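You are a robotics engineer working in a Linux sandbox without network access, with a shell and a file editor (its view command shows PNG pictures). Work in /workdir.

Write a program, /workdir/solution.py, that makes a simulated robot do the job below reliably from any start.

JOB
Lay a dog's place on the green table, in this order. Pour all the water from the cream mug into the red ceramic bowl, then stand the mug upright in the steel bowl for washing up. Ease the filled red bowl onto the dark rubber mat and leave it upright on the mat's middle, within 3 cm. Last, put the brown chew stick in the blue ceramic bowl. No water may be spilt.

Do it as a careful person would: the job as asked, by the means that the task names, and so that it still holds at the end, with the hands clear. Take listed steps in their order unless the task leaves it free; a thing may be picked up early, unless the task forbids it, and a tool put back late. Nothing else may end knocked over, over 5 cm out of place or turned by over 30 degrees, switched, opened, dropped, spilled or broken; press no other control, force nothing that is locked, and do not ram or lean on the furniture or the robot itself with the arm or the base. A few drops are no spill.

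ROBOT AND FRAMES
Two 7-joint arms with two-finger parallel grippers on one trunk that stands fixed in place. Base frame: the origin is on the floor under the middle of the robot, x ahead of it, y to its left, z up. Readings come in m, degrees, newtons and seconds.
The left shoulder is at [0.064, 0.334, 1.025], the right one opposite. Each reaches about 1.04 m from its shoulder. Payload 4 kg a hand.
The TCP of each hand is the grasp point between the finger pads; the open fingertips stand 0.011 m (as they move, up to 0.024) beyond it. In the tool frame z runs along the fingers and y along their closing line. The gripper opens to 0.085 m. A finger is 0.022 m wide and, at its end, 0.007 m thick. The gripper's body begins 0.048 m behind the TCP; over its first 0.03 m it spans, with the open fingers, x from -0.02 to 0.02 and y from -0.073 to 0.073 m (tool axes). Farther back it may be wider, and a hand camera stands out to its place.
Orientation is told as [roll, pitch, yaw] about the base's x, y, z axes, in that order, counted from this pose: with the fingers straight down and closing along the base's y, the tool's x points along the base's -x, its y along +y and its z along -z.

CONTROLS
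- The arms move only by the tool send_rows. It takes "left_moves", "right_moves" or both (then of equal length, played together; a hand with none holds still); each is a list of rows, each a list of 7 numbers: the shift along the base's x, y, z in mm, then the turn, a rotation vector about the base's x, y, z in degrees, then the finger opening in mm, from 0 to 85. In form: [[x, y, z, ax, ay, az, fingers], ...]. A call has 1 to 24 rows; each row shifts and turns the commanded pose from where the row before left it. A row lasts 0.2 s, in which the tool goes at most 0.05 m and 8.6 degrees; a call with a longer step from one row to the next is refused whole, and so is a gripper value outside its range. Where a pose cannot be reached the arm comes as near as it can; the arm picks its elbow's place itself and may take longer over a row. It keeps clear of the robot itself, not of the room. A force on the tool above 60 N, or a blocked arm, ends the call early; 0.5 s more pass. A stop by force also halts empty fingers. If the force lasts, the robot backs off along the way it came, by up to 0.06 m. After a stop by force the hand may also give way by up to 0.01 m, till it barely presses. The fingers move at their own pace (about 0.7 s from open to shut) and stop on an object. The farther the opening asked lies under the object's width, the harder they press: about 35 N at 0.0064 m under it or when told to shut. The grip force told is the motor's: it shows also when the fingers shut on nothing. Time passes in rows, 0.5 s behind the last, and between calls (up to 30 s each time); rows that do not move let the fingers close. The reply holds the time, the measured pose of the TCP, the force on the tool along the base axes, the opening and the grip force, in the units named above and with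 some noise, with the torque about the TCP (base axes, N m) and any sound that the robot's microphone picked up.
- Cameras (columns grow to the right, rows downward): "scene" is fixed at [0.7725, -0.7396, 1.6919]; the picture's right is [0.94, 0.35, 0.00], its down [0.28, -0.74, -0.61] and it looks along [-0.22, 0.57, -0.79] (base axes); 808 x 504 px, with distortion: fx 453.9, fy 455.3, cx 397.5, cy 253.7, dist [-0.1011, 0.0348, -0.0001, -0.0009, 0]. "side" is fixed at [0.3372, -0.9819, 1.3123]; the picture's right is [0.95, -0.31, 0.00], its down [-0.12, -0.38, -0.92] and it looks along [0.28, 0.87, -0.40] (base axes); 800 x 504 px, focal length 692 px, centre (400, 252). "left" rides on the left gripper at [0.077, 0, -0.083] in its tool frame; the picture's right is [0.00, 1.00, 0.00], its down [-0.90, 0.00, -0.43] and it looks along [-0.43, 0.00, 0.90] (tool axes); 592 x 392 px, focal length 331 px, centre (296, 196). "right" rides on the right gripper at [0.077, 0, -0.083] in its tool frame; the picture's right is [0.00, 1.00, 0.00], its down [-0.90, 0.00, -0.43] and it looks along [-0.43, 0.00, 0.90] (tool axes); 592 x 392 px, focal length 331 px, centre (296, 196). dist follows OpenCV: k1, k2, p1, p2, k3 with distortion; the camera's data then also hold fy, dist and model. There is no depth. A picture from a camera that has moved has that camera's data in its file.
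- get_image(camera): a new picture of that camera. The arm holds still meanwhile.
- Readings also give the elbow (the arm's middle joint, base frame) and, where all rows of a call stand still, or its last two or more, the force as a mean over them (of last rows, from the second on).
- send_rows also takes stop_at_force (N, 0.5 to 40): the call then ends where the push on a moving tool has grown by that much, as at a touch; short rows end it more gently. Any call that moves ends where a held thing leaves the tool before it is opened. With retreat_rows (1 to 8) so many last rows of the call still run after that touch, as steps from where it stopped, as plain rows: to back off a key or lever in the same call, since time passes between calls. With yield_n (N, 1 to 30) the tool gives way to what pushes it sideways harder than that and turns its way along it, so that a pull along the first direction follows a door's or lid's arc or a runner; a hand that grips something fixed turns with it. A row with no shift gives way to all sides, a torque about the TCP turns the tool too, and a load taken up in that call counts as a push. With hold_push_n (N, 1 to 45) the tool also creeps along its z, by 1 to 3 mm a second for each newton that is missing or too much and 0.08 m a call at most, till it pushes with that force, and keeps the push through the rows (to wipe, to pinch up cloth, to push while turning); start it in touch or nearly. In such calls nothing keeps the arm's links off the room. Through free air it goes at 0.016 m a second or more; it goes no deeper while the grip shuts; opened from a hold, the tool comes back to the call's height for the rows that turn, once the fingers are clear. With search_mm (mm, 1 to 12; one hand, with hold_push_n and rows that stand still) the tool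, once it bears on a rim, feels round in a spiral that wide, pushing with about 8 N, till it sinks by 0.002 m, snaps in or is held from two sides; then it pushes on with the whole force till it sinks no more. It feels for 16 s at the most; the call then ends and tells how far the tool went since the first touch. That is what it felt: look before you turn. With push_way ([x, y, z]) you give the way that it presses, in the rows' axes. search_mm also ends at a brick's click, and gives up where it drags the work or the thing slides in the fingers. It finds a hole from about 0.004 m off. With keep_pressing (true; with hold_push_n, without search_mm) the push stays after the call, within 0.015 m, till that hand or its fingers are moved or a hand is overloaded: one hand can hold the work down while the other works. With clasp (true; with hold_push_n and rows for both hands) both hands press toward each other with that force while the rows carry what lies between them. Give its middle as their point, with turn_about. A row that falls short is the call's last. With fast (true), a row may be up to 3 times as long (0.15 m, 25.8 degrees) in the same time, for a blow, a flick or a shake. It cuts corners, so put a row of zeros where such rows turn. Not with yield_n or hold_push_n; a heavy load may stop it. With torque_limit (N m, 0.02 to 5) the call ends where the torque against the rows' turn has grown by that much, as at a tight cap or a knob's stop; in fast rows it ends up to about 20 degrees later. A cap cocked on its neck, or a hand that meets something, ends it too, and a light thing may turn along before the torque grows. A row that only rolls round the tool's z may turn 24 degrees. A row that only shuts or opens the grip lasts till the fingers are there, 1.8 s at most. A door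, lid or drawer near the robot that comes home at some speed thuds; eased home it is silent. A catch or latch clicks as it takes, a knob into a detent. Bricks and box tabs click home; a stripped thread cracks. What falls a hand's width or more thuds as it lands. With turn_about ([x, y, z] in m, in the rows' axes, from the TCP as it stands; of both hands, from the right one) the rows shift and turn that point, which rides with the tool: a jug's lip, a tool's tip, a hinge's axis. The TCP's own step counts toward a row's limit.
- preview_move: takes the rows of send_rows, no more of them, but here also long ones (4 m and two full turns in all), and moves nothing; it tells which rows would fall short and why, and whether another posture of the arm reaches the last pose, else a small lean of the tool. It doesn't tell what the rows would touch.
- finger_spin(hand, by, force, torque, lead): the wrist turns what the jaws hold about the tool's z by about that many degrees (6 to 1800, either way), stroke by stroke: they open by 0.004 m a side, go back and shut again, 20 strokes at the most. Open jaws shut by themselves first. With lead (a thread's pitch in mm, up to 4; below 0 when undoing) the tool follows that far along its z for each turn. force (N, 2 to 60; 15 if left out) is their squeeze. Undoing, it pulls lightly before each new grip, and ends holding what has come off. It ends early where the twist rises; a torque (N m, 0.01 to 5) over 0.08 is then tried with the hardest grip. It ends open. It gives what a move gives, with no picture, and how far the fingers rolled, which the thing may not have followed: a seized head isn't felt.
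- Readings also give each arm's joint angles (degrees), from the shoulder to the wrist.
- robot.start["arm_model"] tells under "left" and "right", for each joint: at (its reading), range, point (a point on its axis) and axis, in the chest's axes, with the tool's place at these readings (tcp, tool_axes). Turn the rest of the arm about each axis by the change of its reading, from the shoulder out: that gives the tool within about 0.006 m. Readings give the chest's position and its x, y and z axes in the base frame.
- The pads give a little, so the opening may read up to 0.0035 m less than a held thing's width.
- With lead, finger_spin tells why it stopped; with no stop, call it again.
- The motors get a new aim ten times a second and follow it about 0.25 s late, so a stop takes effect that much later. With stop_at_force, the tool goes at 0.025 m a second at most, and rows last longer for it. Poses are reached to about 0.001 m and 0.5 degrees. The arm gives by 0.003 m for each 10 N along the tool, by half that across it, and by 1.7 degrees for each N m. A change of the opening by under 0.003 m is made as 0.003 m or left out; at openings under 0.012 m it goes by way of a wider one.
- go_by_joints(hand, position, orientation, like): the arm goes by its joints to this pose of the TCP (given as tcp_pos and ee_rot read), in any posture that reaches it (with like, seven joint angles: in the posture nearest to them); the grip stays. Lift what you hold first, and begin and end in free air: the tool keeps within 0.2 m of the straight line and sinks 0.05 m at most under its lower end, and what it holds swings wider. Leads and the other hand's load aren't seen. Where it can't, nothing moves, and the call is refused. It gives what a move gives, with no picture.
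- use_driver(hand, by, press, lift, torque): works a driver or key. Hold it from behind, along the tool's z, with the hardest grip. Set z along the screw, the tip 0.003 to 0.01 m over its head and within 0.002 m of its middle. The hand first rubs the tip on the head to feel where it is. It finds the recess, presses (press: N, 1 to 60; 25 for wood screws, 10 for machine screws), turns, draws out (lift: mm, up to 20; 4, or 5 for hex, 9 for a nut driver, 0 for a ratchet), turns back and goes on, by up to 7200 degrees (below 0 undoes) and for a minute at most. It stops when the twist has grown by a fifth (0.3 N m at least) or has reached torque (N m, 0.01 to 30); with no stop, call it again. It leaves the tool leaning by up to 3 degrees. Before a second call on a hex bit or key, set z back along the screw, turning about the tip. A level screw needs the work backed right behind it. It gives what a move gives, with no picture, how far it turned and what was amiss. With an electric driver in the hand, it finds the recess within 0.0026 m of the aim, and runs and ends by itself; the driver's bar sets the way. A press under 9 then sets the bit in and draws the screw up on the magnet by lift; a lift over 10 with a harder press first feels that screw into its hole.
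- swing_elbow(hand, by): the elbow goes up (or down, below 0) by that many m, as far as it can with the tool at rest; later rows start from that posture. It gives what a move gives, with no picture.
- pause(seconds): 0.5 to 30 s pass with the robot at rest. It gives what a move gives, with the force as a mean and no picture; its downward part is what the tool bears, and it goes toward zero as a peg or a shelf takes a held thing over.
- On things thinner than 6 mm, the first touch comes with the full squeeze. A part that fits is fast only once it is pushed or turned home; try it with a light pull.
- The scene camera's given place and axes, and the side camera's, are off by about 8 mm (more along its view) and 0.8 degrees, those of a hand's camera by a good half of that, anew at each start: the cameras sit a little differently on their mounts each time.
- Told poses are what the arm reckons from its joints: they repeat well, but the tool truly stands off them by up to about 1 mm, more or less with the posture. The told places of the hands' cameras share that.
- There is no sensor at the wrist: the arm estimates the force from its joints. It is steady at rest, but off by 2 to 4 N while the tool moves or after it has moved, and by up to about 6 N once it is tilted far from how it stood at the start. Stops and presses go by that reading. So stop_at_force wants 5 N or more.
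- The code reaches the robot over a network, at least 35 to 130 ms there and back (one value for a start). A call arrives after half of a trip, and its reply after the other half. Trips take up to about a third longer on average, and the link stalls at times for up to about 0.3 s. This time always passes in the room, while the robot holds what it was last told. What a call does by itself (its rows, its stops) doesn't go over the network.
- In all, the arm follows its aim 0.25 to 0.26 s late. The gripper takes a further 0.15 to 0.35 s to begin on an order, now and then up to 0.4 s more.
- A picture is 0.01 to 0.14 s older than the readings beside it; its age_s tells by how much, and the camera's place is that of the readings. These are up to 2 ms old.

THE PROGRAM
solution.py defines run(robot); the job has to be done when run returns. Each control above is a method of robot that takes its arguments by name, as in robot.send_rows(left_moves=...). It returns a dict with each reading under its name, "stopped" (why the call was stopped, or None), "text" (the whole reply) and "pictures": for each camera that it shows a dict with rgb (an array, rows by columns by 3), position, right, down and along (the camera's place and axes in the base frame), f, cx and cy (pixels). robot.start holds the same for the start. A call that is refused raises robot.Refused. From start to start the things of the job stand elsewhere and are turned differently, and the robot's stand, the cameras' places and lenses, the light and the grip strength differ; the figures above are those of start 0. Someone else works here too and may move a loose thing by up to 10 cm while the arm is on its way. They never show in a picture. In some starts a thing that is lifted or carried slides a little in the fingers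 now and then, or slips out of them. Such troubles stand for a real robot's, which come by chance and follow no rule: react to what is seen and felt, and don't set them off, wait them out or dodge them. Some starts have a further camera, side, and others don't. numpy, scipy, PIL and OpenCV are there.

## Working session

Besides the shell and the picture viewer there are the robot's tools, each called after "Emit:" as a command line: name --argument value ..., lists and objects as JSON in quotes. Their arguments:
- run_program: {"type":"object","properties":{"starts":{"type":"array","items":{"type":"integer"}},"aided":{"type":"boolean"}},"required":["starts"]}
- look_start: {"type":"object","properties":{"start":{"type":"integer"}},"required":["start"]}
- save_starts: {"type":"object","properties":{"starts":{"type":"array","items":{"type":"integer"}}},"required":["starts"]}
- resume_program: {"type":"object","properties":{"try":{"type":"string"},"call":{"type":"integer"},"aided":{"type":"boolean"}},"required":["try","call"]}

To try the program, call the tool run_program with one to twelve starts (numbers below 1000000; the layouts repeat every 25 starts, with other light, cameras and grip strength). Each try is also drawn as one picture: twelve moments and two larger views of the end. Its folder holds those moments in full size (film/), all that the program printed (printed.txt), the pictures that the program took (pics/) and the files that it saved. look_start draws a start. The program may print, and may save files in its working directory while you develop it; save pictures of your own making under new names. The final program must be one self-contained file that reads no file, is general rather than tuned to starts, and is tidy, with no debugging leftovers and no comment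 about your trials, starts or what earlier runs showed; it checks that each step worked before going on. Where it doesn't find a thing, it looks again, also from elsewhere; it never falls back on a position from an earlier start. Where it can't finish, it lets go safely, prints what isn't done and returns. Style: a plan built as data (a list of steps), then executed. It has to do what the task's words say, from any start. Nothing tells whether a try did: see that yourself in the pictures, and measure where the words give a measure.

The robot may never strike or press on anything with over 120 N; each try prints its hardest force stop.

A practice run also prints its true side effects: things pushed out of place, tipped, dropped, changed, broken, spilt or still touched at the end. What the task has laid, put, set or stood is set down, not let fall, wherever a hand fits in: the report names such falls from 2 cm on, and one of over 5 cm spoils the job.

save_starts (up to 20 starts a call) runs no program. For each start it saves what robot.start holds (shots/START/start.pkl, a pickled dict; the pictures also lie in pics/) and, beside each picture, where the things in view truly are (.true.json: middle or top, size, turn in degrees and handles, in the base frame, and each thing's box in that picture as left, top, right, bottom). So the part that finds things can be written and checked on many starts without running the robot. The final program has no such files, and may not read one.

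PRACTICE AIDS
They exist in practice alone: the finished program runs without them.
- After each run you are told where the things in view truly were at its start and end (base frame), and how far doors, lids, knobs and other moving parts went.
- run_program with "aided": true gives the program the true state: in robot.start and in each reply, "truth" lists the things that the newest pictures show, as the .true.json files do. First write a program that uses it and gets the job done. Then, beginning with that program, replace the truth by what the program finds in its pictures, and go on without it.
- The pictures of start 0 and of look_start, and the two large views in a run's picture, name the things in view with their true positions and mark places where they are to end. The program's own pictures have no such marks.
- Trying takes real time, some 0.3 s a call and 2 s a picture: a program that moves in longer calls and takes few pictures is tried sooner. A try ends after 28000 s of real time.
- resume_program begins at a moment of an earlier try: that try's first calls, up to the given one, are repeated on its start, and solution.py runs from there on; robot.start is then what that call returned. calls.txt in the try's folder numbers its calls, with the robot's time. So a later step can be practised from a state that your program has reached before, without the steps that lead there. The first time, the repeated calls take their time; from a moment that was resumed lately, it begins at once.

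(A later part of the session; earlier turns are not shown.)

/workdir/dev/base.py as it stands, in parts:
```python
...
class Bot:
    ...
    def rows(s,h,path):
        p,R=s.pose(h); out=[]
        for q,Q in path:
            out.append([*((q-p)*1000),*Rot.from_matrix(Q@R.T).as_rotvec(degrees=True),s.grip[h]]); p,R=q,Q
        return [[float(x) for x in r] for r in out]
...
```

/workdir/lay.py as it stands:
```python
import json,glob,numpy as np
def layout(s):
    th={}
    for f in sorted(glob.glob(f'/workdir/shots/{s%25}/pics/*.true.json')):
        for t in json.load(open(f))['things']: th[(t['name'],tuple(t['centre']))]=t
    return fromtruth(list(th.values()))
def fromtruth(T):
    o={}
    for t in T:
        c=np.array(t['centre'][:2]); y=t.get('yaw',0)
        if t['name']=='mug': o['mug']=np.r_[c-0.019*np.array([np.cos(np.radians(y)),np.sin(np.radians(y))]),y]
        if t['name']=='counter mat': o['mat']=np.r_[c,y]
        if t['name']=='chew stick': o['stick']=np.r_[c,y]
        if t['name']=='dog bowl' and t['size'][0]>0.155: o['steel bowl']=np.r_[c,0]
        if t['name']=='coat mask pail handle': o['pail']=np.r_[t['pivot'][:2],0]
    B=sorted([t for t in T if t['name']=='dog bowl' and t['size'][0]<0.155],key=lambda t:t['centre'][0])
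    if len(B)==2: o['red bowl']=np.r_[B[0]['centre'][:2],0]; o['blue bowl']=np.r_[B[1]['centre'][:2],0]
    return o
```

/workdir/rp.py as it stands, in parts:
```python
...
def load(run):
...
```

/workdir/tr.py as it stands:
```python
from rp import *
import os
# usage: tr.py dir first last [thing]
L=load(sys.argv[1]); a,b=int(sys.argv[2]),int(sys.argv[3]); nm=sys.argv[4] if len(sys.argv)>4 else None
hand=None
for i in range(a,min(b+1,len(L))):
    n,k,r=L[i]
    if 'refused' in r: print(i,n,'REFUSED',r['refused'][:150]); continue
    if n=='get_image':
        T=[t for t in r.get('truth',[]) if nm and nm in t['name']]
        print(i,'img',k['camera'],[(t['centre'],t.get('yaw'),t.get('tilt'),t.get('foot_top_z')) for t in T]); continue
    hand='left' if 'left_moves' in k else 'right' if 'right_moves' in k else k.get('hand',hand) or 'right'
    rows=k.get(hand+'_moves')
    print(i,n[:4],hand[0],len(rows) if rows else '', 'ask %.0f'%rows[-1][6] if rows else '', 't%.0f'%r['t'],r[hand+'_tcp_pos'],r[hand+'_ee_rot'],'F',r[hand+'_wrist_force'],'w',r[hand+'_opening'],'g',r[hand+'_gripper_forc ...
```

View /workdir/v/a.png

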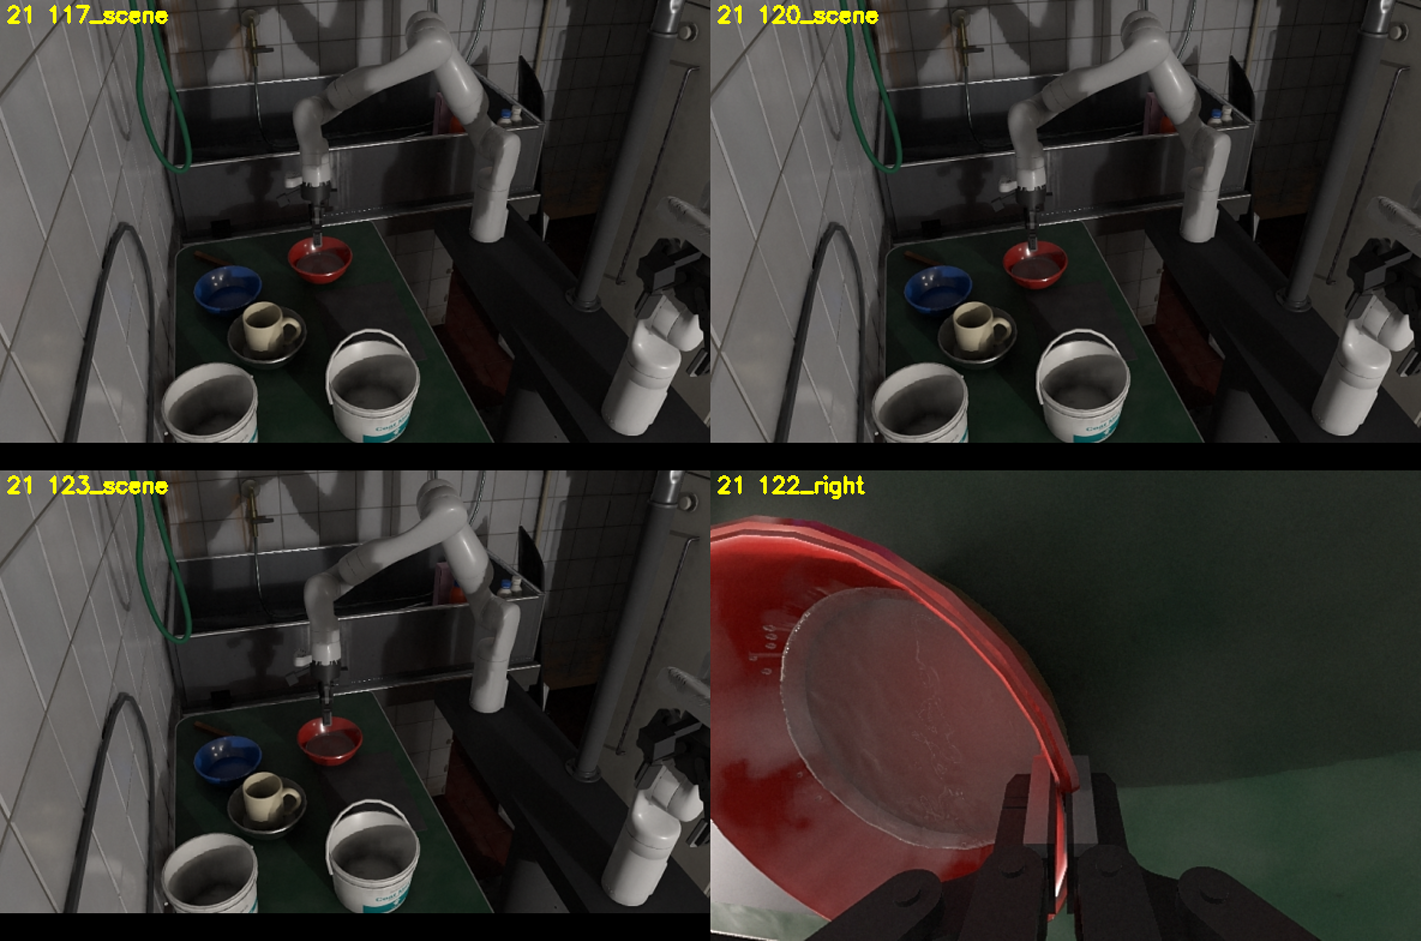

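```bash
cd /workdir && cat > jolt.py <<'E'
from rp import *
import os
out=[]
for d in sorted(os.listdir('runs')):
    if int(d[:3])<15 or not os.path.exists(f'runs/{d}/log.pkl'): continue
    L=load(d); prev=L[0][2]
    for i,(n,k,r) in enumerate(L[1:],1):
        if 'refused' in r: continue
        if n=='send_rows':
            h='left' if 'left_moves' in k else 'right'; rows=np.array(k[h+'_moves'])
            w=r[h+'_opening']; held='bowl' if rows[0,6]==0 and w<0.012 else 'mug' if rows[0,6]==0 else None
            if held and len(rows)>1 and 'stop_at_force' not in k:
                dj=np.array(r[h+'_joint angles'])-prev[h+'_joint angles']
                out.append((d,i,held,len(rows),round(r['t']-prev['t']-0.2*len(rows)-0.5,2),np.linalg.norm(rows[:,:3].sum(0)).round(0),dj.round(1).tolist(),r[h+'_joint angles'],r[h+'_wrist_force'][2],prev[h+'_wrist_force'][2]))
        prev={**prev,**r}
pickle.dump(out,open('v/jolt.pkl','wb'))
B=[o for o in out if o[2]=='bowl']
print(len(B),np.percentile([o[4] for o in B],[5,50,90,99,100]))
for o in sorted(B,key=lambda o:-o[4])[:25]: print(*o)
E
python3 jolt.py
```

```text
478 [0.  0.6 0.8 1.2 1.3]
021_start41 114 bowl 6 1.3 21.0 [-1.4, -1.8, 0.0, 3.3, -0.1, -1.4, 0.5] [29.6, 31.4, -18.0, 105.8, 35.6, 41.7, -0.9] -4.2 -4.5
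021_start55 97 bowl 6 1.3 21.0 [-0.7, -1.7, 0.2, 3.4, 0.7, -1.5, 0.7] [50.9, 36.3, 22.2, 96.5, 3.5, 44.2, 14.4] -2.3 -6.1
024_start20 103 bowl 6 1.3 21.0 [-3.2, -0.9, -1.6, 3.4, 1.1, -1.2, -0.5] [-6.8, 46.4, -54.6, 98.8, 44.9, 42.0, 85.2] -6.2 -5.9
020_start33 163 bowl 5 1.2 18.0 [-0.6, -1.8, -0.2, 3.8, 0.2, 1.8, -1.1] [33.2, 36.5, -25.8, 99.7, -141.8, -55.7, -30.6] -2.7 -2.4
021_start41 106 bowl 6 1.2 21.0 [-1.1, -2.2, 0.2, 4.1, 0.2, -2.1, -0.3] [32.1, 35.5, -18.4, 97.7, 34.9, 46.2, -0.7] -5.4 -4.1
024_start20 88 bowl 6 1.2 22.0 [-2.5, -2.0, -0.3, 4.6, -0.1, -2.1, -0.7] [7.3, 53.5, -51.3, 79.8, 44.1, 50.5, 85.4] -7.1 -6.0
024_start21 114 bowl 6 1.2 21.0 [2.7, -0.5, -0.3, 0.6, 0.3, -1.2, -2.3] [35.5, 36.7, 36.0, 100.9, -47.0, 53.6, 14.9] -2.7 -4.7
016_start13 102 bowl 16 1.1 126.0 [17.7, 4.2, 3.3, -14.3, -2.2, -6.1, -3.8] [34.3, 59.4, -57.4, 73.0, -119.0, -83.8, -44.1] -4.1 -4.7
016_start19 105 bowl 16 1.1 125.0 [-8.7, -11.0, 1.5, 21.2, 2.2, -12.0, 1.8] [20.7, 26.0, -16.6, 117.8, 37.9, 33.7, 3.4] -4.4 -5.0
019_start18 149 bowl 6 1.1 22.0 [3.3, 1.0, 0.7, -2.5, -0.4, -1.2, -0.9] [15.8, 48.5, -56.1, 96.0, -120.3, -71.7, -42.1] -5.0 -5.1
020_start33 171 bowl 5 1.1 18.0 [0.4, -2.1, 0.7, 3.8, 0.4, 2.1, -1.1] [33.1, 32.9, -25.3, 106.6, -141.8, -52.5, -32.7] -1.9 -2.8
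019_start17 94 bowl 6 1.0 20.0 [-2.5, -1.6, -0.4, 4.5, -0.2, 1.6, -1.4] [17.1, 57.2, -61.1, 81.8, -111.6, -70.0, 0.6] -4.0 -4.2
020_start33 167 bowl 5 1.0 18.0 [-0.5, -1.5, -0.2, 3.1, -0.4, 1.1, -1.0] [32.7, 35.0, -26.0, 102.8, -142.2, -54.6, -31.6] -2.8 -2.7
020_start39 106 bowl 6 1.0 22.0 [-2.9, -1.0, -0.4, 4.1, 0.8, -0.7, -4.6] [-24.8, 67.6, -85.0, 95.7, 72.3, 67.3, 75.0] -4.0 -3.4
020_start39 114 bowl 6 1.0 21.0 [-3.2, -0.9, -0.4, 3.5, 0.0, -1.3, -3.1] [-30.4, 66.2, -85.6, 101.7, 71.5, 65.6, 70.7] -5.0 -3.3
020_start39 126 bowl 6 1.0 21.0 [-3.4, -1.3, -0.1, 3.8, 0.9, -1.9, -3.4] [-39.5, 63.3, -86.7, 111.7, 72.9, 62.6, 62.6] -4.1 -3.2
020_start39 137 bowl 6 1.0 21.0 [-3.2, -0.4, -0.7, 2.6, 0.5, -0.3, -2.7] [-48.9, 61.5, -88.8, 119.3, 73.4, 61.5, 56.7] -3.6 -3.9
021_start41 94 bowl 6 1.0 20.0 [-1.3, -2.0, -0.2, 4.2, -0.1, -2.2, -0.3] [35.4, 42.0, -19.0, 84.9, 34.0, 52.6, 0.5] -5.0 -4.9
021_start41 98 bowl 6 1.0 22.0 [-1.2, -2.3, 0.2, 4.5, 0.3, -2.0, -0.4] [34.2, 39.7, -18.8, 89.4, 34.3, 50.6, 0.1] -5.3 -5.0
021_start41 102 bowl 6 1.0 21.0 [-1.0, -2.0, 0.2, 4.2, 0.4, -2.3, -0.5] [33.2, 37.7, -18.6, 93.6, 34.7, 48.3, -0.4] -4.1 -5.3
021_start41 110 bowl 6 1.0 22.0 [-1.1, -2.3, 0.4, 4.8, 0.8, -3.1, -0.7] [31.0, 33.2, -18.0, 102.5, 35.7, 43.1, -1.4] -4.5 -5.4
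021_start41 118 bowl 6 1.0 21.0 [-1.6, -2.0, 0.1, 3.9, 0.3, -2.6, 0.3] [28.0, 29.4, -17.9, 109.7, 35.9, 39.1, -0.6] -3.9 -4.2
021_start51 104 bowl 6 1.0 22.0 [-2.9, -1.7, -0.6, 3.8, 0.1, 1.7, -0.5] [2.1, 48.2, -65.5, 106.7, -110.2, -61.6, -7.6] -4.1 -5.0
021_start51 117 bowl 6 1.0 22.0 [-3.0, -1.6, -0.6, 3.2, 0.1, 1.6, -0.5] [-9.5, 43.3, -69.2, 119.2, -109.4, -56.9, -8.7] -5.2 -6.7
021_start51 125 bowl 6 1.0 21.0 [-3.1, -1.4, -0.7, 3.0, 0.5, 1.7, 0.5] [-16.0, 40.4, -70.7, 125.4, -108.6, -53.3, -8.1] -4.9 -5.0
```

Emit:
run_program --starts '[45,46,47,48,49,1001,1003,1006,1009,1012,1015,1018]' --aided true

```text
start 45: the program ran to its end; ended at 330 s after 177 calls; force stops 0; side effects: none; picture: runs/025_start45/film.png
truly, at the start (base frame, m): mug middle [0.457, -0.168, 0.847], turned 103.0 degrees; dog bowl middle [0.616, -0.146, 0.822], turned -176.0 degrees; dog bowl middle [0.728, 0.136, 0.824], turned 81.0 degrees; counter mat middle [0.508, 0.088, 0.801], turned -85.0 degrees; chew stick middle [0.79, -0.198, 0.807], turned 178.0 degrees; dog bowl middle [0.839, -0.073, 0.822], turned -89.0 degrees; coat mask pail handle middle [0.593, 0.315, 0.937], turned to 42.3 degrees (shut -100.0, open 100.0); coat mask pail middle [0.579, 0.35, 0.856], turned -158.0 degrees; folding grooming table middle [0.662, 0.14, 0.4], turned 180.0 degrees
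truly, at the end (base frame, m): mug middle [0.73, 0.148, 0.851], turned 96.0 degrees; dog bowl middle [0.51, 0.087, 0.824], turned -172.0 degrees; dog bowl middle [0.728, 0.136, 0.824], turned 81.0 degrees; counter mat middle [0.508, 0.088, 0.801], turned -85.0 degrees; chew stick middle [0.839, -0.073, 0.824], turned 178.0 degrees; dog bowl middle [0.839, -0.073, 0.822], turned -89.0 degrees; shampoo bottle middle [0.19, -0.675, 0.876], turned 180.0 degrees; lid middle [0.015, -0.68, 0.928], turned 180.0 degrees
truly, parts that move: coat mask pail handle turns from -100 (shut) to 100 (open) degrees: 42.3 at the start, 42.3 to 42.3 on the way, 42.3 at the end; coat balm pail handle turns from -100 (shut) to 100 (open) degrees: 100 at the start, 100 to 100 on the way, 100 at the end; bath front flap turns from 0 (shut) to 88 (open) degrees: -0 at the start, -0 to -0 on the way, -0 at the end
[0] look  [14] pour  [28]   slide mug 3.6 mm 0.1 deg
[45] stand [50]   slide mug 8.5 mm 2.6 deg
[57] look  [71] ease  [86]   slide red bowl 3.2 mm 0.9 deg
[124] look  [139] put t [162] look  [177] the d real 762 s, cpu 29 s, 303 MB

start 46: the program ran to its end; ended at 332 s after 181 calls; force stops 0; side effects: none; picture: runs/025_start46/film.png
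truly, at the start (base frame, m): mug middle [0.453, -0.275, 0.847], turned 84.0 degrees; dog bowl middle [0.604, -0.267, 0.822], turned 4.0 degrees; dog bowl middle [0.73, 0.019, 0.824], turned 180.0 degrees; counter mat middle [0.51, -0.001, 0.801], turned -90.0 degrees; chew stick middle [0.832, -0.303, 0.807], turned 138.0 degrees; dog bowl middle [0.8, -0.151, 0.822], turned 180.0 degrees; coat mask pail handle middle [0.579, 0.194, 0.937], turned to 42.3 degrees (shut -100.0, open 100.0); coat mask pail middle [0.565, 0.229, 0.856], turned -158.0 degrees
truly, at the end (base frame, m): mug middle [0.729, 0.03, 0.851], turned 98.0 degrees; dog bowl middle [0.512, -0.001, 0.824], turned 4.0 degrees; dog bowl middle [0.73, 0.019, 0.824], turned 180.0 degrees; counter mat middle [0.51, -0.001, 0.801], turned -90.0 degrees; chew stick middle [0.8, -0.152, 0.824], turned 138.0 degrees; dog bowl middle [0.8, -0.151, 0.822], turned 180.0 degrees; bath front flap middle [0.328, -0.641, 0.801], turned to -0.0 degrees (shut 0.0, open 88.0)
truly, parts that move: coat mask pail handle turns from -100 (shut) to 100 (open) degrees: 42.3 at the start, 42.3 to 42.3 on the way, 42.3 at the end; bath front flap turns from 0 (shut) to 88 (open) degrees: -0 at the start, -0 to -0 on the way, -0 at the end; coat balm pail handle turns from -100 (shut) to 100 (open) degrees: 100 at the start, 100 to 100 on the way, 100 at the end
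[0] look  [14] pour  [37]   slide mug 3.7 mm 0.0 deg
[44] stand [56] look  [70] ease  [114]   slide red bowl 3.2 mm 2.0 deg
[127] look  [142] put t [166] look  [181] the d real 780 s, cpu 30 s, 304 MB

start 47: the program ran to its end; ended at 333 s after 188 calls; force stops 0; side effects: none; picture: runs/025_start47/film.png
truly, at the start (base frame, m): mug middle [0.424, -0.306, 0.847], turned -81.0 degrees; dog bowl middle [0.63, -0.308, 0.822], turned 175.0 degrees; dog bowl middle [0.73, -0.012, 0.824], turned 180.0 degrees; counter mat middle [0.51, -0.032, 0.801], turned -90.0 degrees; chew stick middle [0.81, -0.358, 0.807], turned -52.0 degrees; dog bowl middle [0.8, -0.182, 0.822], turned 180.0 degrees; coat mask pail handle middle [0.579, 0.163, 0.937], turned to 42.3 degrees (shut -100.0, open 100.0); coat mask pail middle [0.565, 0.198, 0.856], turned -158.0 degrees
truly, at the end (base frame, m): mug middle [0.727, -0.025, 0.851], turned -101.0 degrees; dog bowl middle [0.512, -0.032, 0.824], turned 172.0 degrees; dog bowl middle [0.73, -0.012, 0.824], turned 180.0 degrees; counter mat middle [0.51, -0.032, 0.801], turned -90.0 degrees; chew stick middle [0.8, -0.18, 0.825], turned -22.0 degrees; dog bowl middle [0.8, -0.182, 0.822], turned 180.0 degrees; bath front flap middle [0.328, -0.591, 0.801], turned to -0.0 degrees (shut 0.0, open 88.0)
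truly, parts that move: coat mask pail handle turns from -100 (shut) to 100 (open) degrees: 42.3 at the start, 42.3 to 42.3 on the way, 42.3 at the end; bath front flap turns from 0 (shut) to 88 (open) degrees: -0 at the start, -0 to -0 on the way, -0 at the end; coat balm pail handle turns from -100 (shut) to 100 (open) degrees: 100 at the start, 100 to 100 on the way, 100 at the end
[0] look  [14] pour  [44] stand [55] look  [69] ease  [99]   slide red bowl 3.4 mm 1.1 deg
[134] look  [149] put t [173] look  [188] the d real 785 s, cpu 29 s, 301 MB

start 48: the program ran to its end; ended at 381 s after 205 calls; force stops 0; side effects: none; picture: runs/025_start48/film.png
truly, at the start (base frame, m): mug middle [0.523, -0.33, 0.847], turned -180.0 degrees; dog bowl middle [0.67, -0.212, 0.822], turned 180.0 degrees; dog bowl middle [0.78, 0.038, 0.824], turned 180.0 degrees; counter mat middle [0.56, 0.018, 0.801], turned -90.0 degrees; chew stick middle [0.883, -0.288, 0.807], turned 53.0 degrees; dog bowl middle [0.85, -0.132, 0.822], turned 180.0 degrees; coat mask pail handle middle [0.629, 0.213, 0.937], turned to 42.3 degrees (shut -100.0, open 100.0); coat mask pail middle [0.615, 0.248, 0.856], turned -158.0 degrees
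truly, at the end (base frame, m): mug middle [0.768, 0.036, 0.851], turned -179.0 degrees; dog bowl middle [0.562, 0.022, 0.824], turned -175.0 degrees; dog bowl middle [0.78, 0.038, 0.824], turned 180.0 degrees; counter mat middle [0.56, 0.018, 0.801], turned -90.0 degrees; chew stick middle [0.852, -0.131, 0.824], turned 53.0 degrees; dog bowl middle [0.851, -0.132, 0.822], turned -180.0 degrees; bath front flap middle [0.378, -0.591, 0.801], turned to -0.0 degrees (shut 0.0, open 88.0)
truly, parts that move: coat mask pail handle turns from -100 (shut) to 100 (open) degrees: 42.3 at the start, 42.3 to 42.3 on the way, 42.3 at the end; bath front flap turns from 0 (shut) to 88 (open) degrees: -0 at the start, -0 to -0 on the way, -0 at the end; coat balm pail handle turns from -100 (shut) to 100 (open) degrees: 100 at the start, 100 to 100 on the way, 100 at the end
[0] look  [14] pour  [34]   slide mug 3.2 mm 0.0 deg
[43] stand [45]   slide mug 3.0 mm 3.7 deg
[54] look  [68] ease  [82]   setback: the red bowl has been moved
[82] look  [97] ease  [113]   slide red bowl 8.7 mm 1.9 deg
[127]   slide red bowl 3.2 mm 1.2 deg
[152] look  [167] put t [186]   slide stick 1.3 mm 3.1 deg
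[190] look  [205] the d real 890 s, cpu 36 s, 293 MB

start 49: the program ran to its end; ended at 375 s after 196 calls; force stops 0; side effects: none; picture: runs/025_start49/film.png
truly, at the start (base frame, m): mug middle [0.432, -0.127, 0.847], turned 167.0 degrees; dog bowl middle [0.62, -0.167, 0.822], turned 180.0 degrees; dog bowl middle [0.773, 0.086, 0.824], turned -92.0 degrees; counter mat middle [0.512, 0.045, 0.801], turned -175.0 degrees; chew stick middle [0.837, -0.288, 0.807], turned 151.0 degrees; dog bowl middle [0.844, -0.11, 0.822], turned -14.0 degrees; coat mask pail handle middle [0.579, 0.258, 0.937], turned to 42.3 degrees (shut -100.0, open 100.0); coat mask pail middle [0.565, 0.293, 0.856], turned -158.0 degrees; folding grooming table middle [0.648, 0.083, 0.4], turned 180.0 degrees
truly, at the end (base frame, m): mug middle [0.763, 0.088, 0.851], turned 164.0 degrees; dog bowl middle [0.512, 0.044, 0.824], turned -175.0 degrees; dog bowl middle [0.773, 0.086, 0.824], turned -92.0 degrees; counter mat middle [0.512, 0.045, 0.801], turned -175.0 degrees; chew stick middle [0.844, -0.11, 0.824], turned 151.0 degrees; dog bowl middle [0.844, -0.11, 0.822], turned -14.0 degrees; bath front flap middle [0.328, -0.591, 0.801], turned to -0.0 degrees (shut 0.0, open 88.0)
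truly, parts that move: coat mask pail handle turns from -100 (shut) to 100 (open) degrees: 42.3 at the start, 42.3 to 42.3 on the way, 42.3 at the end; bath front flap turns from 0 (shut) to 88 (open) degrees: -0 at the start, -0 to -0 on the way, -0 at the end; coat balm pail handle turns from -100 (shut) to 100 (open) degrees: 100 at the start, 100 to 100 on the way, 100 at the end
[0] look  [14] pour  [42]   slide mug 3.0 mm 0.1 deg
[43] stand [45]   slide mug 4.6 mm 16.0 deg
[53] look  [67] ease  [82]   slide red bowl 5.9 mm 1.1 deg
[117] look  [132] put t [143]   setback: the stick has been moved
[143] look  [158] put t [181] look  [196] the d real 868 s, cpu 33 s, 302 MB

start 1001: the program ran to its end; ended at 359 s after 187 calls; force stops 0; side effects: none; picture: runs/025_start1001/film.png
truly, at the start (base frame, m): mug middle [0.406, -0.036, 0.847], turned -85.0 degrees; dog bowl middle [0.589, -0.088, 0.822], turned -56.0 degrees; dog bowl middle [0.705, 0.19, 0.824], turned 180.0 degrees; counter mat middle [0.485, 0.17, 0.801], turned -90.0 degrees; chew stick middle [0.832, -0.172, 0.807], turned 65.0 degrees; dog bowl middle [0.822, -0.014, 0.822], turned 96.0 degrees; coat mask pail handle middle [0.554, 0.365, 0.937], turned to 42.3 degrees (shut -100.0, open 100.0)
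truly, at the end (base frame, m): mug middle [0.718, 0.184, 0.851], turned -22.0 degrees; dog bowl middle [0.487, 0.168, 0.824], turned -52.0 degrees; dog bowl middle [0.705, 0.19, 0.824], turned 180.0 degrees; counter mat middle [0.485, 0.17, 0.801], turned -90.0 degrees; chew stick middle [0.823, -0.015, 0.824], turned 64.0 degrees; dog bowl middle [0.823, -0.013, 0.822], turned 96.0 degrees; coat mask pail handle middle [0.554, 0.365, 0.937], turned to 42.3 degrees (shut -100.0, open 100.0); bath front flap middle [0.378, -0.541, 0.801], turned to -0.0 degrees (shut 0.0, open 88.0)
truly, parts that move: coat mask pail handle turns from -100 (shut) to 100 (open) degrees: 42.3 at the start, 42.3 to 42.3 on the way, 42.3 at the end; bath front flap turns from 0 (shut) to 88 (open) degrees: -0 at the start, -0 to -0 on the way, -0 at the end; coat balm pail handle turns from -100 (shut) to 100 (open) degrees: 100 at the start, 100 to 100 on the way, 100 at the end
[0] look  [14] pour  [43] stand [52] look  [66] ease  [81]   slide red bowl 7.6 mm 1.5 deg
[132] look  [147] put t [164]   slide stick 1.5 mm 4.6 deg
[172] look  [187] the d real 839 s, cpu 34 s, 303 MB

start 1003: the program ran to its end; ended at 325 s after 179 calls; force stops 0; side effects: none; picture: runs/025_start1003/film.png
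truly, at the start (base frame, m): mug middle [0.482, -0.279, 0.847], turned 21.0 degrees; dog bowl middle [0.67, -0.201, 0.822], turned 180.0 degrees; dog bowl middle [0.821, 0.044, 0.824], turned 5.0 degrees; counter mat middle [0.56, 0.029, 0.801], turned -90.0 degrees; chew stick middle [0.876, -0.269, 0.807], turned 2.0 degrees; dog bowl middle [0.857, -0.144, 0.822], turned -174.0 degrees; coat mask pail handle middle [0.629, 0.224, 0.937], turned to 42.3 degrees (shut -100.0, open 100.0); bath front flap middle [0.378, -0.591, 0.801], turned to -0.0 degrees (shut 0.0, open 88.0); coat mask pail middle [0.615, 0.259, 0.856], turned -158.0 degrees
truly, at the end (base frame, m): mug middle [0.833, 0.047, 0.851], turned 20.0 degrees; dog bowl middle [0.561, 0.029, 0.824], turned -175.0 degrees; dog bowl middle [0.821, 0.044, 0.824], turned 5.0 degrees; counter mat middle [0.56, 0.029, 0.801], turned -90.0 degrees; chew stick middle [0.855, -0.142, 0.824], turned 2.0 degrees; dog bowl middle [0.855, -0.144, 0.822], turned -174.0 degrees; bath front flap middle [0.378, -0.591, 0.801], turned to -0.0 degrees (shut 0.0, open 88.0)
truly, parts that move: coat mask pail handle turns from -100 (shut) to 100 (open) degrees: 42.3 at the start, 42.3 to 42.3 on the way, 42.3 at the end; bath front flap turns from 0 (shut) to 88 (open) degrees: -0 at the start, -0 to -0 on the way, -0 at the end; coat balm pail handle turns from -100 (shut) to 100 (open) degrees: 100 at the start, 100 to 100 on the way, 100 at the end
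[0] look  [14] pour  [36]   slide mug 3.3 mm 0.4 deg
[43] stand [45]   slide mug 3.1 mm 0.3 deg
[52] look  [66] ease  [81]   slide red bowl 7.0 mm 1.4 deg
[126] look  [141] put t [156]   slide stick 3.1 mm 1.1 deg
[164] look  [179] the d real 786 s, cpu 29 s, 298 MB

start 1006: the program ran to its end; ended at 325 s after 173 calls; force stops 0; side effects: none; picture: runs/025_start1006/film.png
truly, at the start (base frame, m): mug middle [0.5, -0.267, 0.847], turned 150.0 degrees; dog bowl middle [0.67, -0.176, 0.822], turned 180.0 degrees; dog bowl middle [0.78, 0.074, 0.824], turned 180.0 degrees; counter mat middle [0.56, 0.054, 0.801], turned -90.0 degrees; chew stick middle [0.9, -0.276, 0.807], turned -140.0 degrees; dog bowl middle [0.888, -0.134, 0.822], turned 96.0 degrees; coat mask pail handle middle [0.629, 0.249, 0.937], turned to 42.3 degrees (shut -100.0, open 100.0); coat mask pail middle [0.615, 0.284, 0.856], turned -158.0 degrees
truly, at the end (base frame, m): mug middle [0.771, 0.078, 0.851], turned 150.0 degrees; dog bowl middle [0.558, 0.058, 0.824], turned -177.0 degrees; dog bowl middle [0.78, 0.074, 0.824], turned 180.0 degrees; counter mat middle [0.56, 0.054, 0.801], turned -90.0 degrees; chew stick middle [0.888, -0.134, 0.824], turned -140.0 degrees; dog bowl middle [0.888, -0.134, 0.822], turned 96.0 degrees; bath front flap middle [0.378, -0.541, 0.801], turned to -0.0 degrees (shut 0.0, open 88.0)
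truly, parts that move: coat mask pail handle turns from -100 (shut) to 100 (open) degrees: 42.3 at the start, 42.3 to 42.3 on the way, 42.3 at the end; bath front flap turns from 0 (shut) to 88 (open) degrees: -0 at the start, -0 to -0 on the way, -0 at the end; coat balm pail handle turns from -100 (shut) to 100 (open) degrees: 100 at the start, 100 to 100 on the way, 100 at the end
[0] look  [14] pour  [43] stand [52] look  [66] ease  [81]   slide red bowl 4.5 mm 1.0 deg
[113]   slide red bowl 3.7 mm 1.5 deg
[120] look  [135] put t [158] look  [173] the d real 755 s, cpu 29 s, 299 MB

start 1009: the program ran to its end; ended at 390 s after 200 calls; force stops 0; side effects: none; picture: runs/025_start1009/film.png
truly, at the start (base frame, m): mug middle [0.458, -0.093, 0.847], turned 148.0 degrees; dog bowl middle [0.62, -0.061, 0.822], turned 180.0 degrees; dog bowl middle [0.73, 0.189, 0.824], turned 180.0 degrees; counter mat middle [0.51, 0.169, 0.801], turned -90.0 degrees; chew stick middle [0.819, -0.149, 0.807], turned 16.0 degrees; dog bowl middle [0.8, 0.019, 0.822], turned 180.0 degrees; coat mask pail handle middle [0.579, 0.364, 0.937], turned to 42.3 degrees (shut -100.0, open 100.0); coat mask pail middle [0.565, 0.399, 0.856], turned -158.0 degrees
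truly, at the end (base frame, m): mug middle [0.718, 0.192, 0.851], turned 168.0 degrees; dog bowl middle [0.512, 0.168, 0.824], turned 175.0 degrees; dog bowl middle [0.73, 0.189, 0.824], turned 180.0 degrees; counter mat middle [0.51, 0.169, 0.801], turned -90.0 degrees; chew stick middle [0.8, 0.019, 0.824], turned 15.0 degrees; dog bowl middle [0.8, 0.019, 0.822], turned 180.0 degrees; bath front flap middle [0.328, -0.591, 0.801], turned to -0.0 degrees (shut 0.0, open 88.0); coat mask pail handle middle [0.579, 0.364, 0.937], turned to 42.3 degrees (shut -100.0, open 100.0)
truly, parts that move: coat mask pail handle turns from -100 (shut) to 100 (open) degrees: 42.3 at the start, 42.3 to 42.3 on the way, 42.3 at the end; bath front flap turns from 0 (shut) to 88 (open) degrees: -0 at the start, -0 to -0 on the way, -0 at the end; coat balm pail handle turns from -100 (shut) to 100 (open) degrees: 100 at the start, 100 to 100 on the way, 100 at the end
[0] look  [14] pour  [44] stand [53] look  [67] ease  [82]   slide red bowl 4.7 mm 1.6 deg
[121] look  [136] put t [147]   setback: the stick has been moved
[147] look  [162] put t [185] look  [200] the d real 917 s, cpu 34 s, 301 MB

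start 1012: the program ran to its end; ended at 371 s after 178 calls; force stops 0; side effects: none; picture: runs/025_start1012/film.png
truly, at the start (base frame, m): mug middle [0.375, -0.043, 0.847], turned 179.0 degrees; dog bowl middle [0.56, -0.06, 0.822], turned 180.0 degrees; dog bowl middle [0.67, 0.19, 0.824], turned 180.0 degrees; counter mat middle [0.416, 0.159, 0.801], turned -7.0 degrees; chew stick middle [0.748, -0.145, 0.807], turned -89.0 degrees; dog bowl middle [0.74, 0.02, 0.822], turned 180.0 degrees; coat mask pail handle middle [0.519, 0.365, 0.937], turned to 42.3 degrees (shut -100.0, open 100.0)
truly, at the end (base frame, m): mug middle [0.66, 0.185, 0.851], turned -161.0 degrees; dog bowl middle [0.416, 0.159, 0.824], turned 175.0 degrees; dog bowl middle [0.67, 0.19, 0.824], turned 180.0 degrees; counter mat middle [0.416, 0.159, 0.801], turned -7.0 degrees; chew stick middle [0.741, 0.016, 0.824], turned -90.0 degrees; dog bowl middle [0.74, 0.018, 0.822], turned 180.0 degrees; coat mask pail handle middle [0.519, 0.365, 0.937], turned to 42.3 degrees (shut -100.0, open 100.0); bath front flap middle [0.328, -0.541, 0.801], turned to -0.0 degrees (shut 0.0, open 88.0); coat mask pail middle [0.505, 0.4, 0.856], turned -158.0 degrees
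truly, parts that move: coat mask pail handle turns from -100 (shut) to 100 (open) degrees: 42.3 at the start, 42.3 to 42.3 on the way, 42.3 at the end; bath front flap turns from 0 (shut) to 88 (open) degrees: -0 at the start, -0 to -0 on the way, -0 at the end; coat balm pail handle turns from -100 (shut) to 100 (open) degrees: 100 at the start, 100 to 100 on the way, 100 at the end
[0] look  [14] pour  [43] stand [54] look  [68] ease  [83]   slide red bowl 7.1 mm 1.7 deg
[123] look  [138] put t [153]   slide stick 5.3 mm 2.6 deg
[162] look  [178] the d real 859 s, cpu 31 s, 296 MB

start 1015: the program ran to its end; ended at 381 s after 209 calls; force stops 0; side effects: none; picture: runs/025_start1015/film.png
truly, at the start (base frame, m): mug middle [0.46, -0.317, 0.847], turned -101.0 degrees; dog bowl middle [0.62, -0.191, 0.822], turned 180.0 degrees; dog bowl middle [0.73, 0.059, 0.824], turned 180.0 degrees; counter mat middle [0.51, 0.039, 0.801], turned -90.0 degrees; chew stick middle [0.768, -0.315, 0.807], turned -112.0 degrees; dog bowl middle [0.8, -0.111, 0.822], turned 180.0 degrees; coat mask pail handle middle [0.579, 0.234, 0.937], turned to 42.3 degrees (shut -100.0, open 100.0); coat mask pail middle [0.565, 0.269, 0.856], turned -158.0 degrees; folding grooming table middle [0.648, 0.059, 0.4], turned 180.0 degrees
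truly, at the end (base frame, m): mug middle [0.744, 0.056, 0.851], turned -7.0 degrees; dog bowl middle [0.508, 0.039, 0.824], turned -178.0 degrees; dog bowl middle [0.73, 0.059, 0.824], turned 180.0 degrees; counter mat middle [0.51, 0.039, 0.801], turned -90.0 degrees; chew stick middle [0.8, -0.114, 0.824], turned -167.0 degrees; dog bowl middle [0.8, -0.111, 0.822], turned 180.0 degrees; bath front flap middle [0.328, -0.641, 0.801], turned to -0.0 degrees (shut 0.0, open 88.0)
truly, parts that move: coat mask pail handle turns from -100 (shut) to 100 (open) degrees: 42.3 at the start, 42.3 to 42.3 on the way, 42.3 at the end; bath front flap turns from 0 (shut) to 88 (open) degrees: -0 at the start, -0 to -0 on the way, -0 at the end; coat balm pail handle turns from -100 (shut) to 100 (open) degrees: 100 at the start, 100 to 100 on the way, 100 at the end
[0] look  [14] pour  [35]   slide mug 5.9 mm 0.0 deg
[44] stand [48]   slide mug 3.1 mm 1.1 deg
[55] look  [69] ease  [130] look  [145] put t [154]   setback: the stick has been moved
[154] look  [169] put t [184]   slide stick 3.3 mm 0.9 deg
[194] look  [209] the d real 891 s, cpu 36 s, 296 MB

start 1018: the program ran to its end; ended at 351 s after 177 calls; force stops 0; side effects: none; picture: runs/025_start1018/film.png
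truly, at the start (base frame, m): mug middle [0.384, -0.18, 0.847], turned 180.0 degrees; dog bowl middle [0.544, -0.246, 0.822], turned -94.0 degrees; dog bowl middle [0.682, 0.09, 0.824], turned 180.0 degrees; counter mat middle [0.462, 0.07, 0.801], turned -90.0 degrees; chew stick middle [0.659, -0.066, 0.807], turned -90.0 degrees; dog bowl middle [0.787, -0.112, 0.822], turned -108.0 degrees; coat mask pail handle middle [0.531, 0.265, 0.937], turned to 42.3 degrees (shut -100.0, open 100.0); coat mask pail middle [0.517, 0.3, 0.856], turned -158.0 degrees; folding grooming table middle [0.6, 0.09, 0.4], turned 180.0 degrees
truly, at the end (base frame, m): mug middle [0.668, 0.089, 0.851], turned 176.0 degrees; dog bowl middle [0.465, 0.07, 0.824], turned -86.0 degrees; dog bowl middle [0.682, 0.09, 0.824], turned 180.0 degrees; counter mat middle [0.462, 0.07, 0.801], turned -90.0 degrees; chew stick middle [0.777, -0.062, 0.824], turned -120.0 degrees; dog bowl middle [0.776, -0.061, 0.822], turned -113.0 degrees; bath front flap middle [0.328, -0.641, 0.801], turned to -0.0 degrees (shut 0.0, open 88.0); coat mask pail handle middle [0.531, 0.265, 0.937], turned to 42.3 degrees (shut -100.0, open 100.0)
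truly, parts that move: coat mask pail handle turns from -100 (shut) to 100 (open) degrees: 42.3 at the start, 42.3 to 42.3 on the way, 42.3 at the end; bath front flap turns from 0 (shut) to 88 (open) degrees: -0 at the start, -0 to -0 on the way, -0 at the end; coat balm pail handle turns from -100 (shut) to 100 (open) degrees: 100 at the start, 100 to 100 on the way, 100 at the end
[0] look  [14] pour  [43] stand [45]   slide mug 2.6 mm 3.1 deg
[54] look  [69] ease  [84]   slide red bowl 6.6 mm 1.2 deg
[117]   slide red bowl 3.5 mm 2.3 deg
[124] look  [139] put t [156]   setback: the blue bowl has been moved
[156] put t [158]   slide stick 1.9 mm 3.9 deg
[162] look  [177] the d real 842 s, cpu 30 s, 304 MB
```

```bash
cd /workdir && python3 tr.py 25_48 70 84 'dog bowl' | cut -c1-260; echo; python3 tr.py 25_49 36 50 mug | cut -c1-200; echo; for t in "25_49 134 144" "25_1009 138 148" "25_1015 147 155"; do python3 tr.py $t stick | cut -c1-160; echo; done;  python3 tr.py 25_1018 148 158 'dog bowl' | cut -c1-260
```

```text
70 send r 7 ask 85 t150 [0.6522, -0.3135, 0.9415] [-16.7, -0.1, 170.1] F [-1.1, 0.0, 0.5] w 0.0853 g 0.0 
71 send r 1 ask 30 t151 [0.6524, -0.3133, 0.9424] [-16.3, -0.1, 170.1] F [-1.1, 1.5, -0.3] w 0.0304 g 0.1 
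72 img right [([0.67, -0.212, 0.822], 180.0, 0, [0.799, 0.845]), ([0.78, 0.038, 0.824], 180.0, 0, [0.799, 0.848]), ([0.85, -0.132, 0.822], 180.0, 0, [0.799, 0.845])]
73 send r 8 ask 30 t154 [0.6545, -0.3031, 0.9082] [-16.6, 0.4, 169.8] F [-0.6, 0.9, 2.0] w 0.0304 g 0.1 
74 img right [([0.67, -0.212, 0.822], 180.0, 0, [0.799, 0.845]), ([0.78, 0.038, 0.824], 180.0, 0, [0.799, 0.848]), ([0.85, -0.132, 0.822], 180.0, 0, [0.799, 0.845])]
75 send r 7 ask 30 t156 [0.6552, -0.2962, 0.8844] [-16.6, -0.2, 169.8] F [-1.0, 1.0, 1.1] w 0.0304 g 0.0 
76 img right [([0.67, -0.212, 0.822], 180.0, 0, [0.799, 0.845]), ([0.78, 0.038, 0.824], 180.0, 0, [0.799, 0.848]), ([0.85, -0.132, 0.822], 180.0, 0, [0.799, 0.845])]
77 send r 6 ask 30 t158 [0.6564, -0.2898, 0.8646] [-16.6, -0.2, 170.3] F [-0.7, 1.6, 1.4] w 0.0304 g 0.2 
78 img right [([0.67, -0.212, 0.822], 180.0, 0, [0.799, 0.845]), ([0.78, 0.038, 0.824], 180.0, 0, [0.799, 0.848]), ([0.85, -0.132, 0.822], 180.0, 0, [0.799, 0.845])]
79 send r 6 ask 30 t160 [0.6578, -0.2841, 0.8459] [-16.6, 0.3, 169.8] F [-0.7, 0.3, 2.2] w 0.0304 g 0.1 
80 img right [([0.67, -0.212, 0.822], 180.0, 0, [0.799, 0.845]), ([0.78, 0.038, 0.824], 180.0, 0, [0.799, 0.848]), ([0.85, -0.132, 0.822], 180.0, 0, [0.799, 0.845])]
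81 img scene [([0.67, -0.212, 0.822], 180.0, 0, [0.799, 0.845]), ([0.78, 0.038, 0.824], 180.0, 0, [0.799, 0.848]), ([0.85, -0.132, 0.822], 180.0, 0, [0.799, 0.845])]
82 send r 12 ask 30 t164 [0.6526, -0.3135, 0.9429] [-16.1, -0.1, 170.2] F [-2.1, 1.6, 0.7] w 0.0304 g 0.0 
83 send r 8 ask 30 t166 [0.6524, -0.3137, 1.09] [-16.1, -0.1, 170.2] F [-1.2, 2.0, 0.5] w 0.0304 g 0.2 
84 go_b r   t169 [0.2995, -0.5066, 1.2199] [0.0, 10.1, -179.8] F [-0.4, -0.3, 0.4] w 0.0304 g 0.0 

36 img left [([0.574, -0.239, 0.935], -170.0, 54, [0.85, 1.019])]
37 send l 18 ask 0 t86 [0.6268, -0.1853, 0.9231] [77.5, -42.9, -123.6] F [-0.2, -2.5, -1.8] w 0.0791 g 21.5 
38 paus l   t89 [0.6269, -0.1853, 0.9234] [77.5, -42.8, -123.6] F [0.1, -2.4, -2.0] w 0.0791 g 21.7 
39 send l 15 ask 0 t93 [0.5987, -0.217, 0.9378] [39.6, 1.1, -147.5] F [0.3, -0.4, -2.0] w 0.0791 g 21.7 
40 img left [([0.585, -0.242, 0.926], -158.0, 47, [0.845, 1.008])]
41 send l 15 ask 0 t96 [0.5714, -0.1918, 0.9359] [-0.1, 45.2, 155.9] F [0.7, -0.9, -1.4] w 0.0791 g 21.6 
42 img left [([0.565, -0.193, 0.906], 167.0, 16, [0.842, 0.97])]
43 img left [([0.565, -0.193, 0.906], 167.0, 16, [0.842, 0.97])]
44 send l 13 ask 0 t100 [0.6421, -0.0401, 0.9358] [-0.6, 44.8, 155.6] F [0.7, -2.2, -2.4] w 0.0791 g 21.9 
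45 img left [([0.636, -0.041, 0.906], 167.0, 16, [0.843, 0.969])]
46 send l 16 ask 0 t104 [0.7105, 0.1139, 0.9373] [-0.3, 28.9, 156.0] F [-0.2, -2.2, -2.2] w 0.0788 g 20.7 
47 img left [([0.698, 0.117, 0.908], 164.0, 1, [0.86, 0.957])]
48 send l 7 ask 0 t106 [0.7749, 0.0854, 0.9373] [-0.3, 28.9, 155.9] F [-0.5, 1.2, -1.3] w 0.0788 g 21.4 
49 img left [([0.762, 0.088, 0.908], 164.0, 1, [0.86, 0.957])]
50 send l 13 ask 0 t110 [0.7749, 0.0853, 0.8891] [-0.3, 28.9, 155.9] F [-0.4, -1.6, -2.1] w 0.0788 g 21.2 

134 send r 10 ask 85 t250 [0.7858, -0.2591, 0.9129] [0.0, 30.2, 150.4] F [0.6, -0.1, 0.4] w 0.0851 g 0.0 
135 send r 1 ask 32 t252 [0.7857, -0.259, 0.9133] [-0.1, 30.2, 150.4] F [0.6, -0.2, 0.5] w 0.0315 g 0.1 
136 img right [([0.837, -0.288, 0.807], 151.0, 0, [0.799, 0.815])]
137 send r 8 ask 32 t255 [0.7997, -0.268, 0.8834] [0.0, 30.1, 151.5] F [-0.7, 0.0, -0.6] w 0.0315 g 0.1 
138 img right [([0.837, -0.288, 0.807], 151.0, 0, [0.799, 0.815])]
139 send r 7 ask 32 t257 [0.8105, -0.2741, 0.8611] [0.0, 30.1, 151.4] F [0.1, -1.0, -0.3] w 0.0315 g 0.1 
140 img right [([0.777, -0.221, 0.807], 151.0, 0, [0.799, 0.815])]
141 img scene [([0.777, -0.221, 0.807], 151.0, 0, [0.799, 0.815])]
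142 img side [([0.777, -0.221, 0.807], 151.0, 0, [0.799, 0.815])]
143 send r 8 ask 32 t260 [0.7859, -0.2587, 0.9139] [-0.1, 29.6, 151.0] F [0.0, -2.6, -2.5] w 0.0315 g 0.0 
144 send r 12 ask 32 t263 [0.633, -0.2592, 1.0895] [-0.1, 29.6, 150.9] F [1.2, 0.5, 0.4] w 0.0315 g 0.0 

138 send r 11 ask 85 t268 [0.7612, -0.1667, 0.9138] [0.2, 30.2, -164.5] F [0.0, -0.9, 1.7] w 0.0851 g 0.0 
139 send r 1 ask 32 t269 [0.7611, -0.1667, 0.914] [0.2, 30.2, -164.5] F [0.1, -1.0, 1.6] w 0.0325 g 0.1 
140 img right [([0.819, -0.149, 0.807], 16.0, 0, [0.799, 0.815])]
141 send r 8 ask 32 t272 [0.7767, -0.1612, 0.8826] [0.2, 30.2, -164.0] F [-0.4, -1.4, 2.8] w 0.0325 g 0.0 
142 img right [([0.819, -0.149, 0.807], 16.0, 0, [0.799, 0.815])]
143 send r 7 ask 32 t274 [0.7895, -0.1578, 0.8614] [0.2, 30.1, -164.5] F [0.2, -1.7, 2.1] w 0.0325 g 0.1 
144 img right [([0.752, -0.135, 0.807], 15.0, 0, [0.799, 0.815])]
145 img scene [([0.752, -0.135, 0.807], 15.0, 0, [0.799, 0.815])]
146 img side [([0.752, -0.135, 0.807], 15.0, 0, [0.799, 0.815])]
147 send r 9 ask 32 t277 [0.7607, -0.1661, 0.9137] [-0.2, 29.9, -164.6] F [0.7, -1.8, -1.5] w 0.0325 g 0.1 
148 send r 11 ask 32 t280 [0.6333, -0.1662, 1.0905] [-0.2, 30.0, -164.6] F [1.7, -1.5, -0.4] w 0.0325 g 0.1 

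147 send r 10 ask 85 t261 [0.7346, -0.3052, 0.9246] [16.0, -0.1, -112.0] F [-1.2, -0.9, 2.2] w 0.0851 g 0.0 
148 send r 1 ask 32 t263 [0.7345, -0.3052, 0.9247] [16.0, -0.1, -112.0] F [-0.9, -1.0, 2.3] w 0.032 g 0.1 
149 img right [([0.768, -0.315, 0.807], -112.0, 0, [0.799, 0.815])]
150 send r 8 ask 32 t266 [0.7433, -0.3087, 0.8907] [16.0, -0.1, -111.5] F [-0.7, 0.2, 1.4] w 0.032 g 0.1 
151 img right [([0.768, -0.315, 0.807], -112.0, 0, [0.799, 0.815])]
152 send r 7 ask 32 t268 [0.7503, -0.31, 0.8681] [15.8, 0.4, -112.0] F [0.9, 0.0, 0.3] w 0.032 g 0.1 
153 img right [([0.699, -0.259, 0.807], -122.0, 0, [0.799, 0.815])]
154 send r 8 ask 32 t271 [0.7347, -0.3052, 0.9256] [16.1, 0.0, -112.0] F [1.2, -0.1, -0.5] w 0.032 g 0.0 
155 send r 10 ask 32 t273 [0.6278, -0.3053, 1.0893] [16.1, 0.0, -112.0] F [1.6, 0.3, -1.2] w 0.032 g 0.0 

148 send r 6 ask 32 t294 [0.6554, -0.0899, 0.8459] [9.4, 29.9, -84.9] F [-0.3, 0.4, 0.4] w 0.0315 g 0.0 
149 img right [([0.465, 0.07, 0.824], -86.0, 0, [0.801, 0.847]), ([0.682, 0.09, 0.824], 180.0, 0, [0.799, 0.848]), ([0.776, -0.062, 0.822], -112.0, 0, [0.799, 0.845])]
150 send r 6 ask 32 t296 [0.6578, -0.0788, 0.8284] [9.4, 29.9, -84.9] F [0.6, 0.5, 1.5] w 0.0315 g 0.0 
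151 img right [([0.465, 0.07, 0.824], -86.0, 0, [0.801, 0.847]), ([0.682, 0.09, 0.824], 180.0, 0, [0.799, 0.848]), ([0.776, -0.062, 0.822], -112.0, 0, [0.799, 0.845])]
152 send r 1 ask 11 t298 [0.6577, -0.079, 0.8281] [9.3, 29.7, -85.0] F [-0.3, -0.5, 2.9] w 0.015 g 11.9 
153 send r 9 ask 11 t300 [0.6583, -0.079, 0.8448] [9.4, 29.7, -85.0] F [1.2, -0.7, -0.6] w 0.015 g 12.1 
154 img right [([0.465, 0.07, 0.824], -86.0, 0, [0.801, 0.847]), ([0.682, 0.09, 0.824], 180.0, 0, [0.799, 0.848]), ([0.776, -0.062, 0.822], -112.0, 0, [0.799, 0.845])]
155 send r 5 ask 11 t302 [0.6577, -0.0792, 0.8911] [9.4, 29.7, -85.0] F [-0.2, 1.0, 0.3] w 0.015 g 12.3 
156 img right [([0.465, 0.07, 0.824], -86.0, 0, [0.801, 0.847]), ([0.682, 0.09, 0.824], 180.0, 0, [0.799, 0.848]), ([0.776, -0.062, 0.822], -112.0, 0, [0.799, 0.845])]
157 send r 9 ask 11 t305 [0.7682, -0.0716, 0.8907] [8.9, 29.7, -115.5] F [0.1, 0.0, 0.7] w 0.015 g 11.9 
158 img right [([0.465, 0.07, 0.824], -86.0, 0, [0.801, 0.847]), ([0.682, 0.09, 0.824], 180.0, 0, [0.799, 0.848]), ([0.776, -0.062, 0.822], -112.0, 0, [0.799, 0.845])]
```

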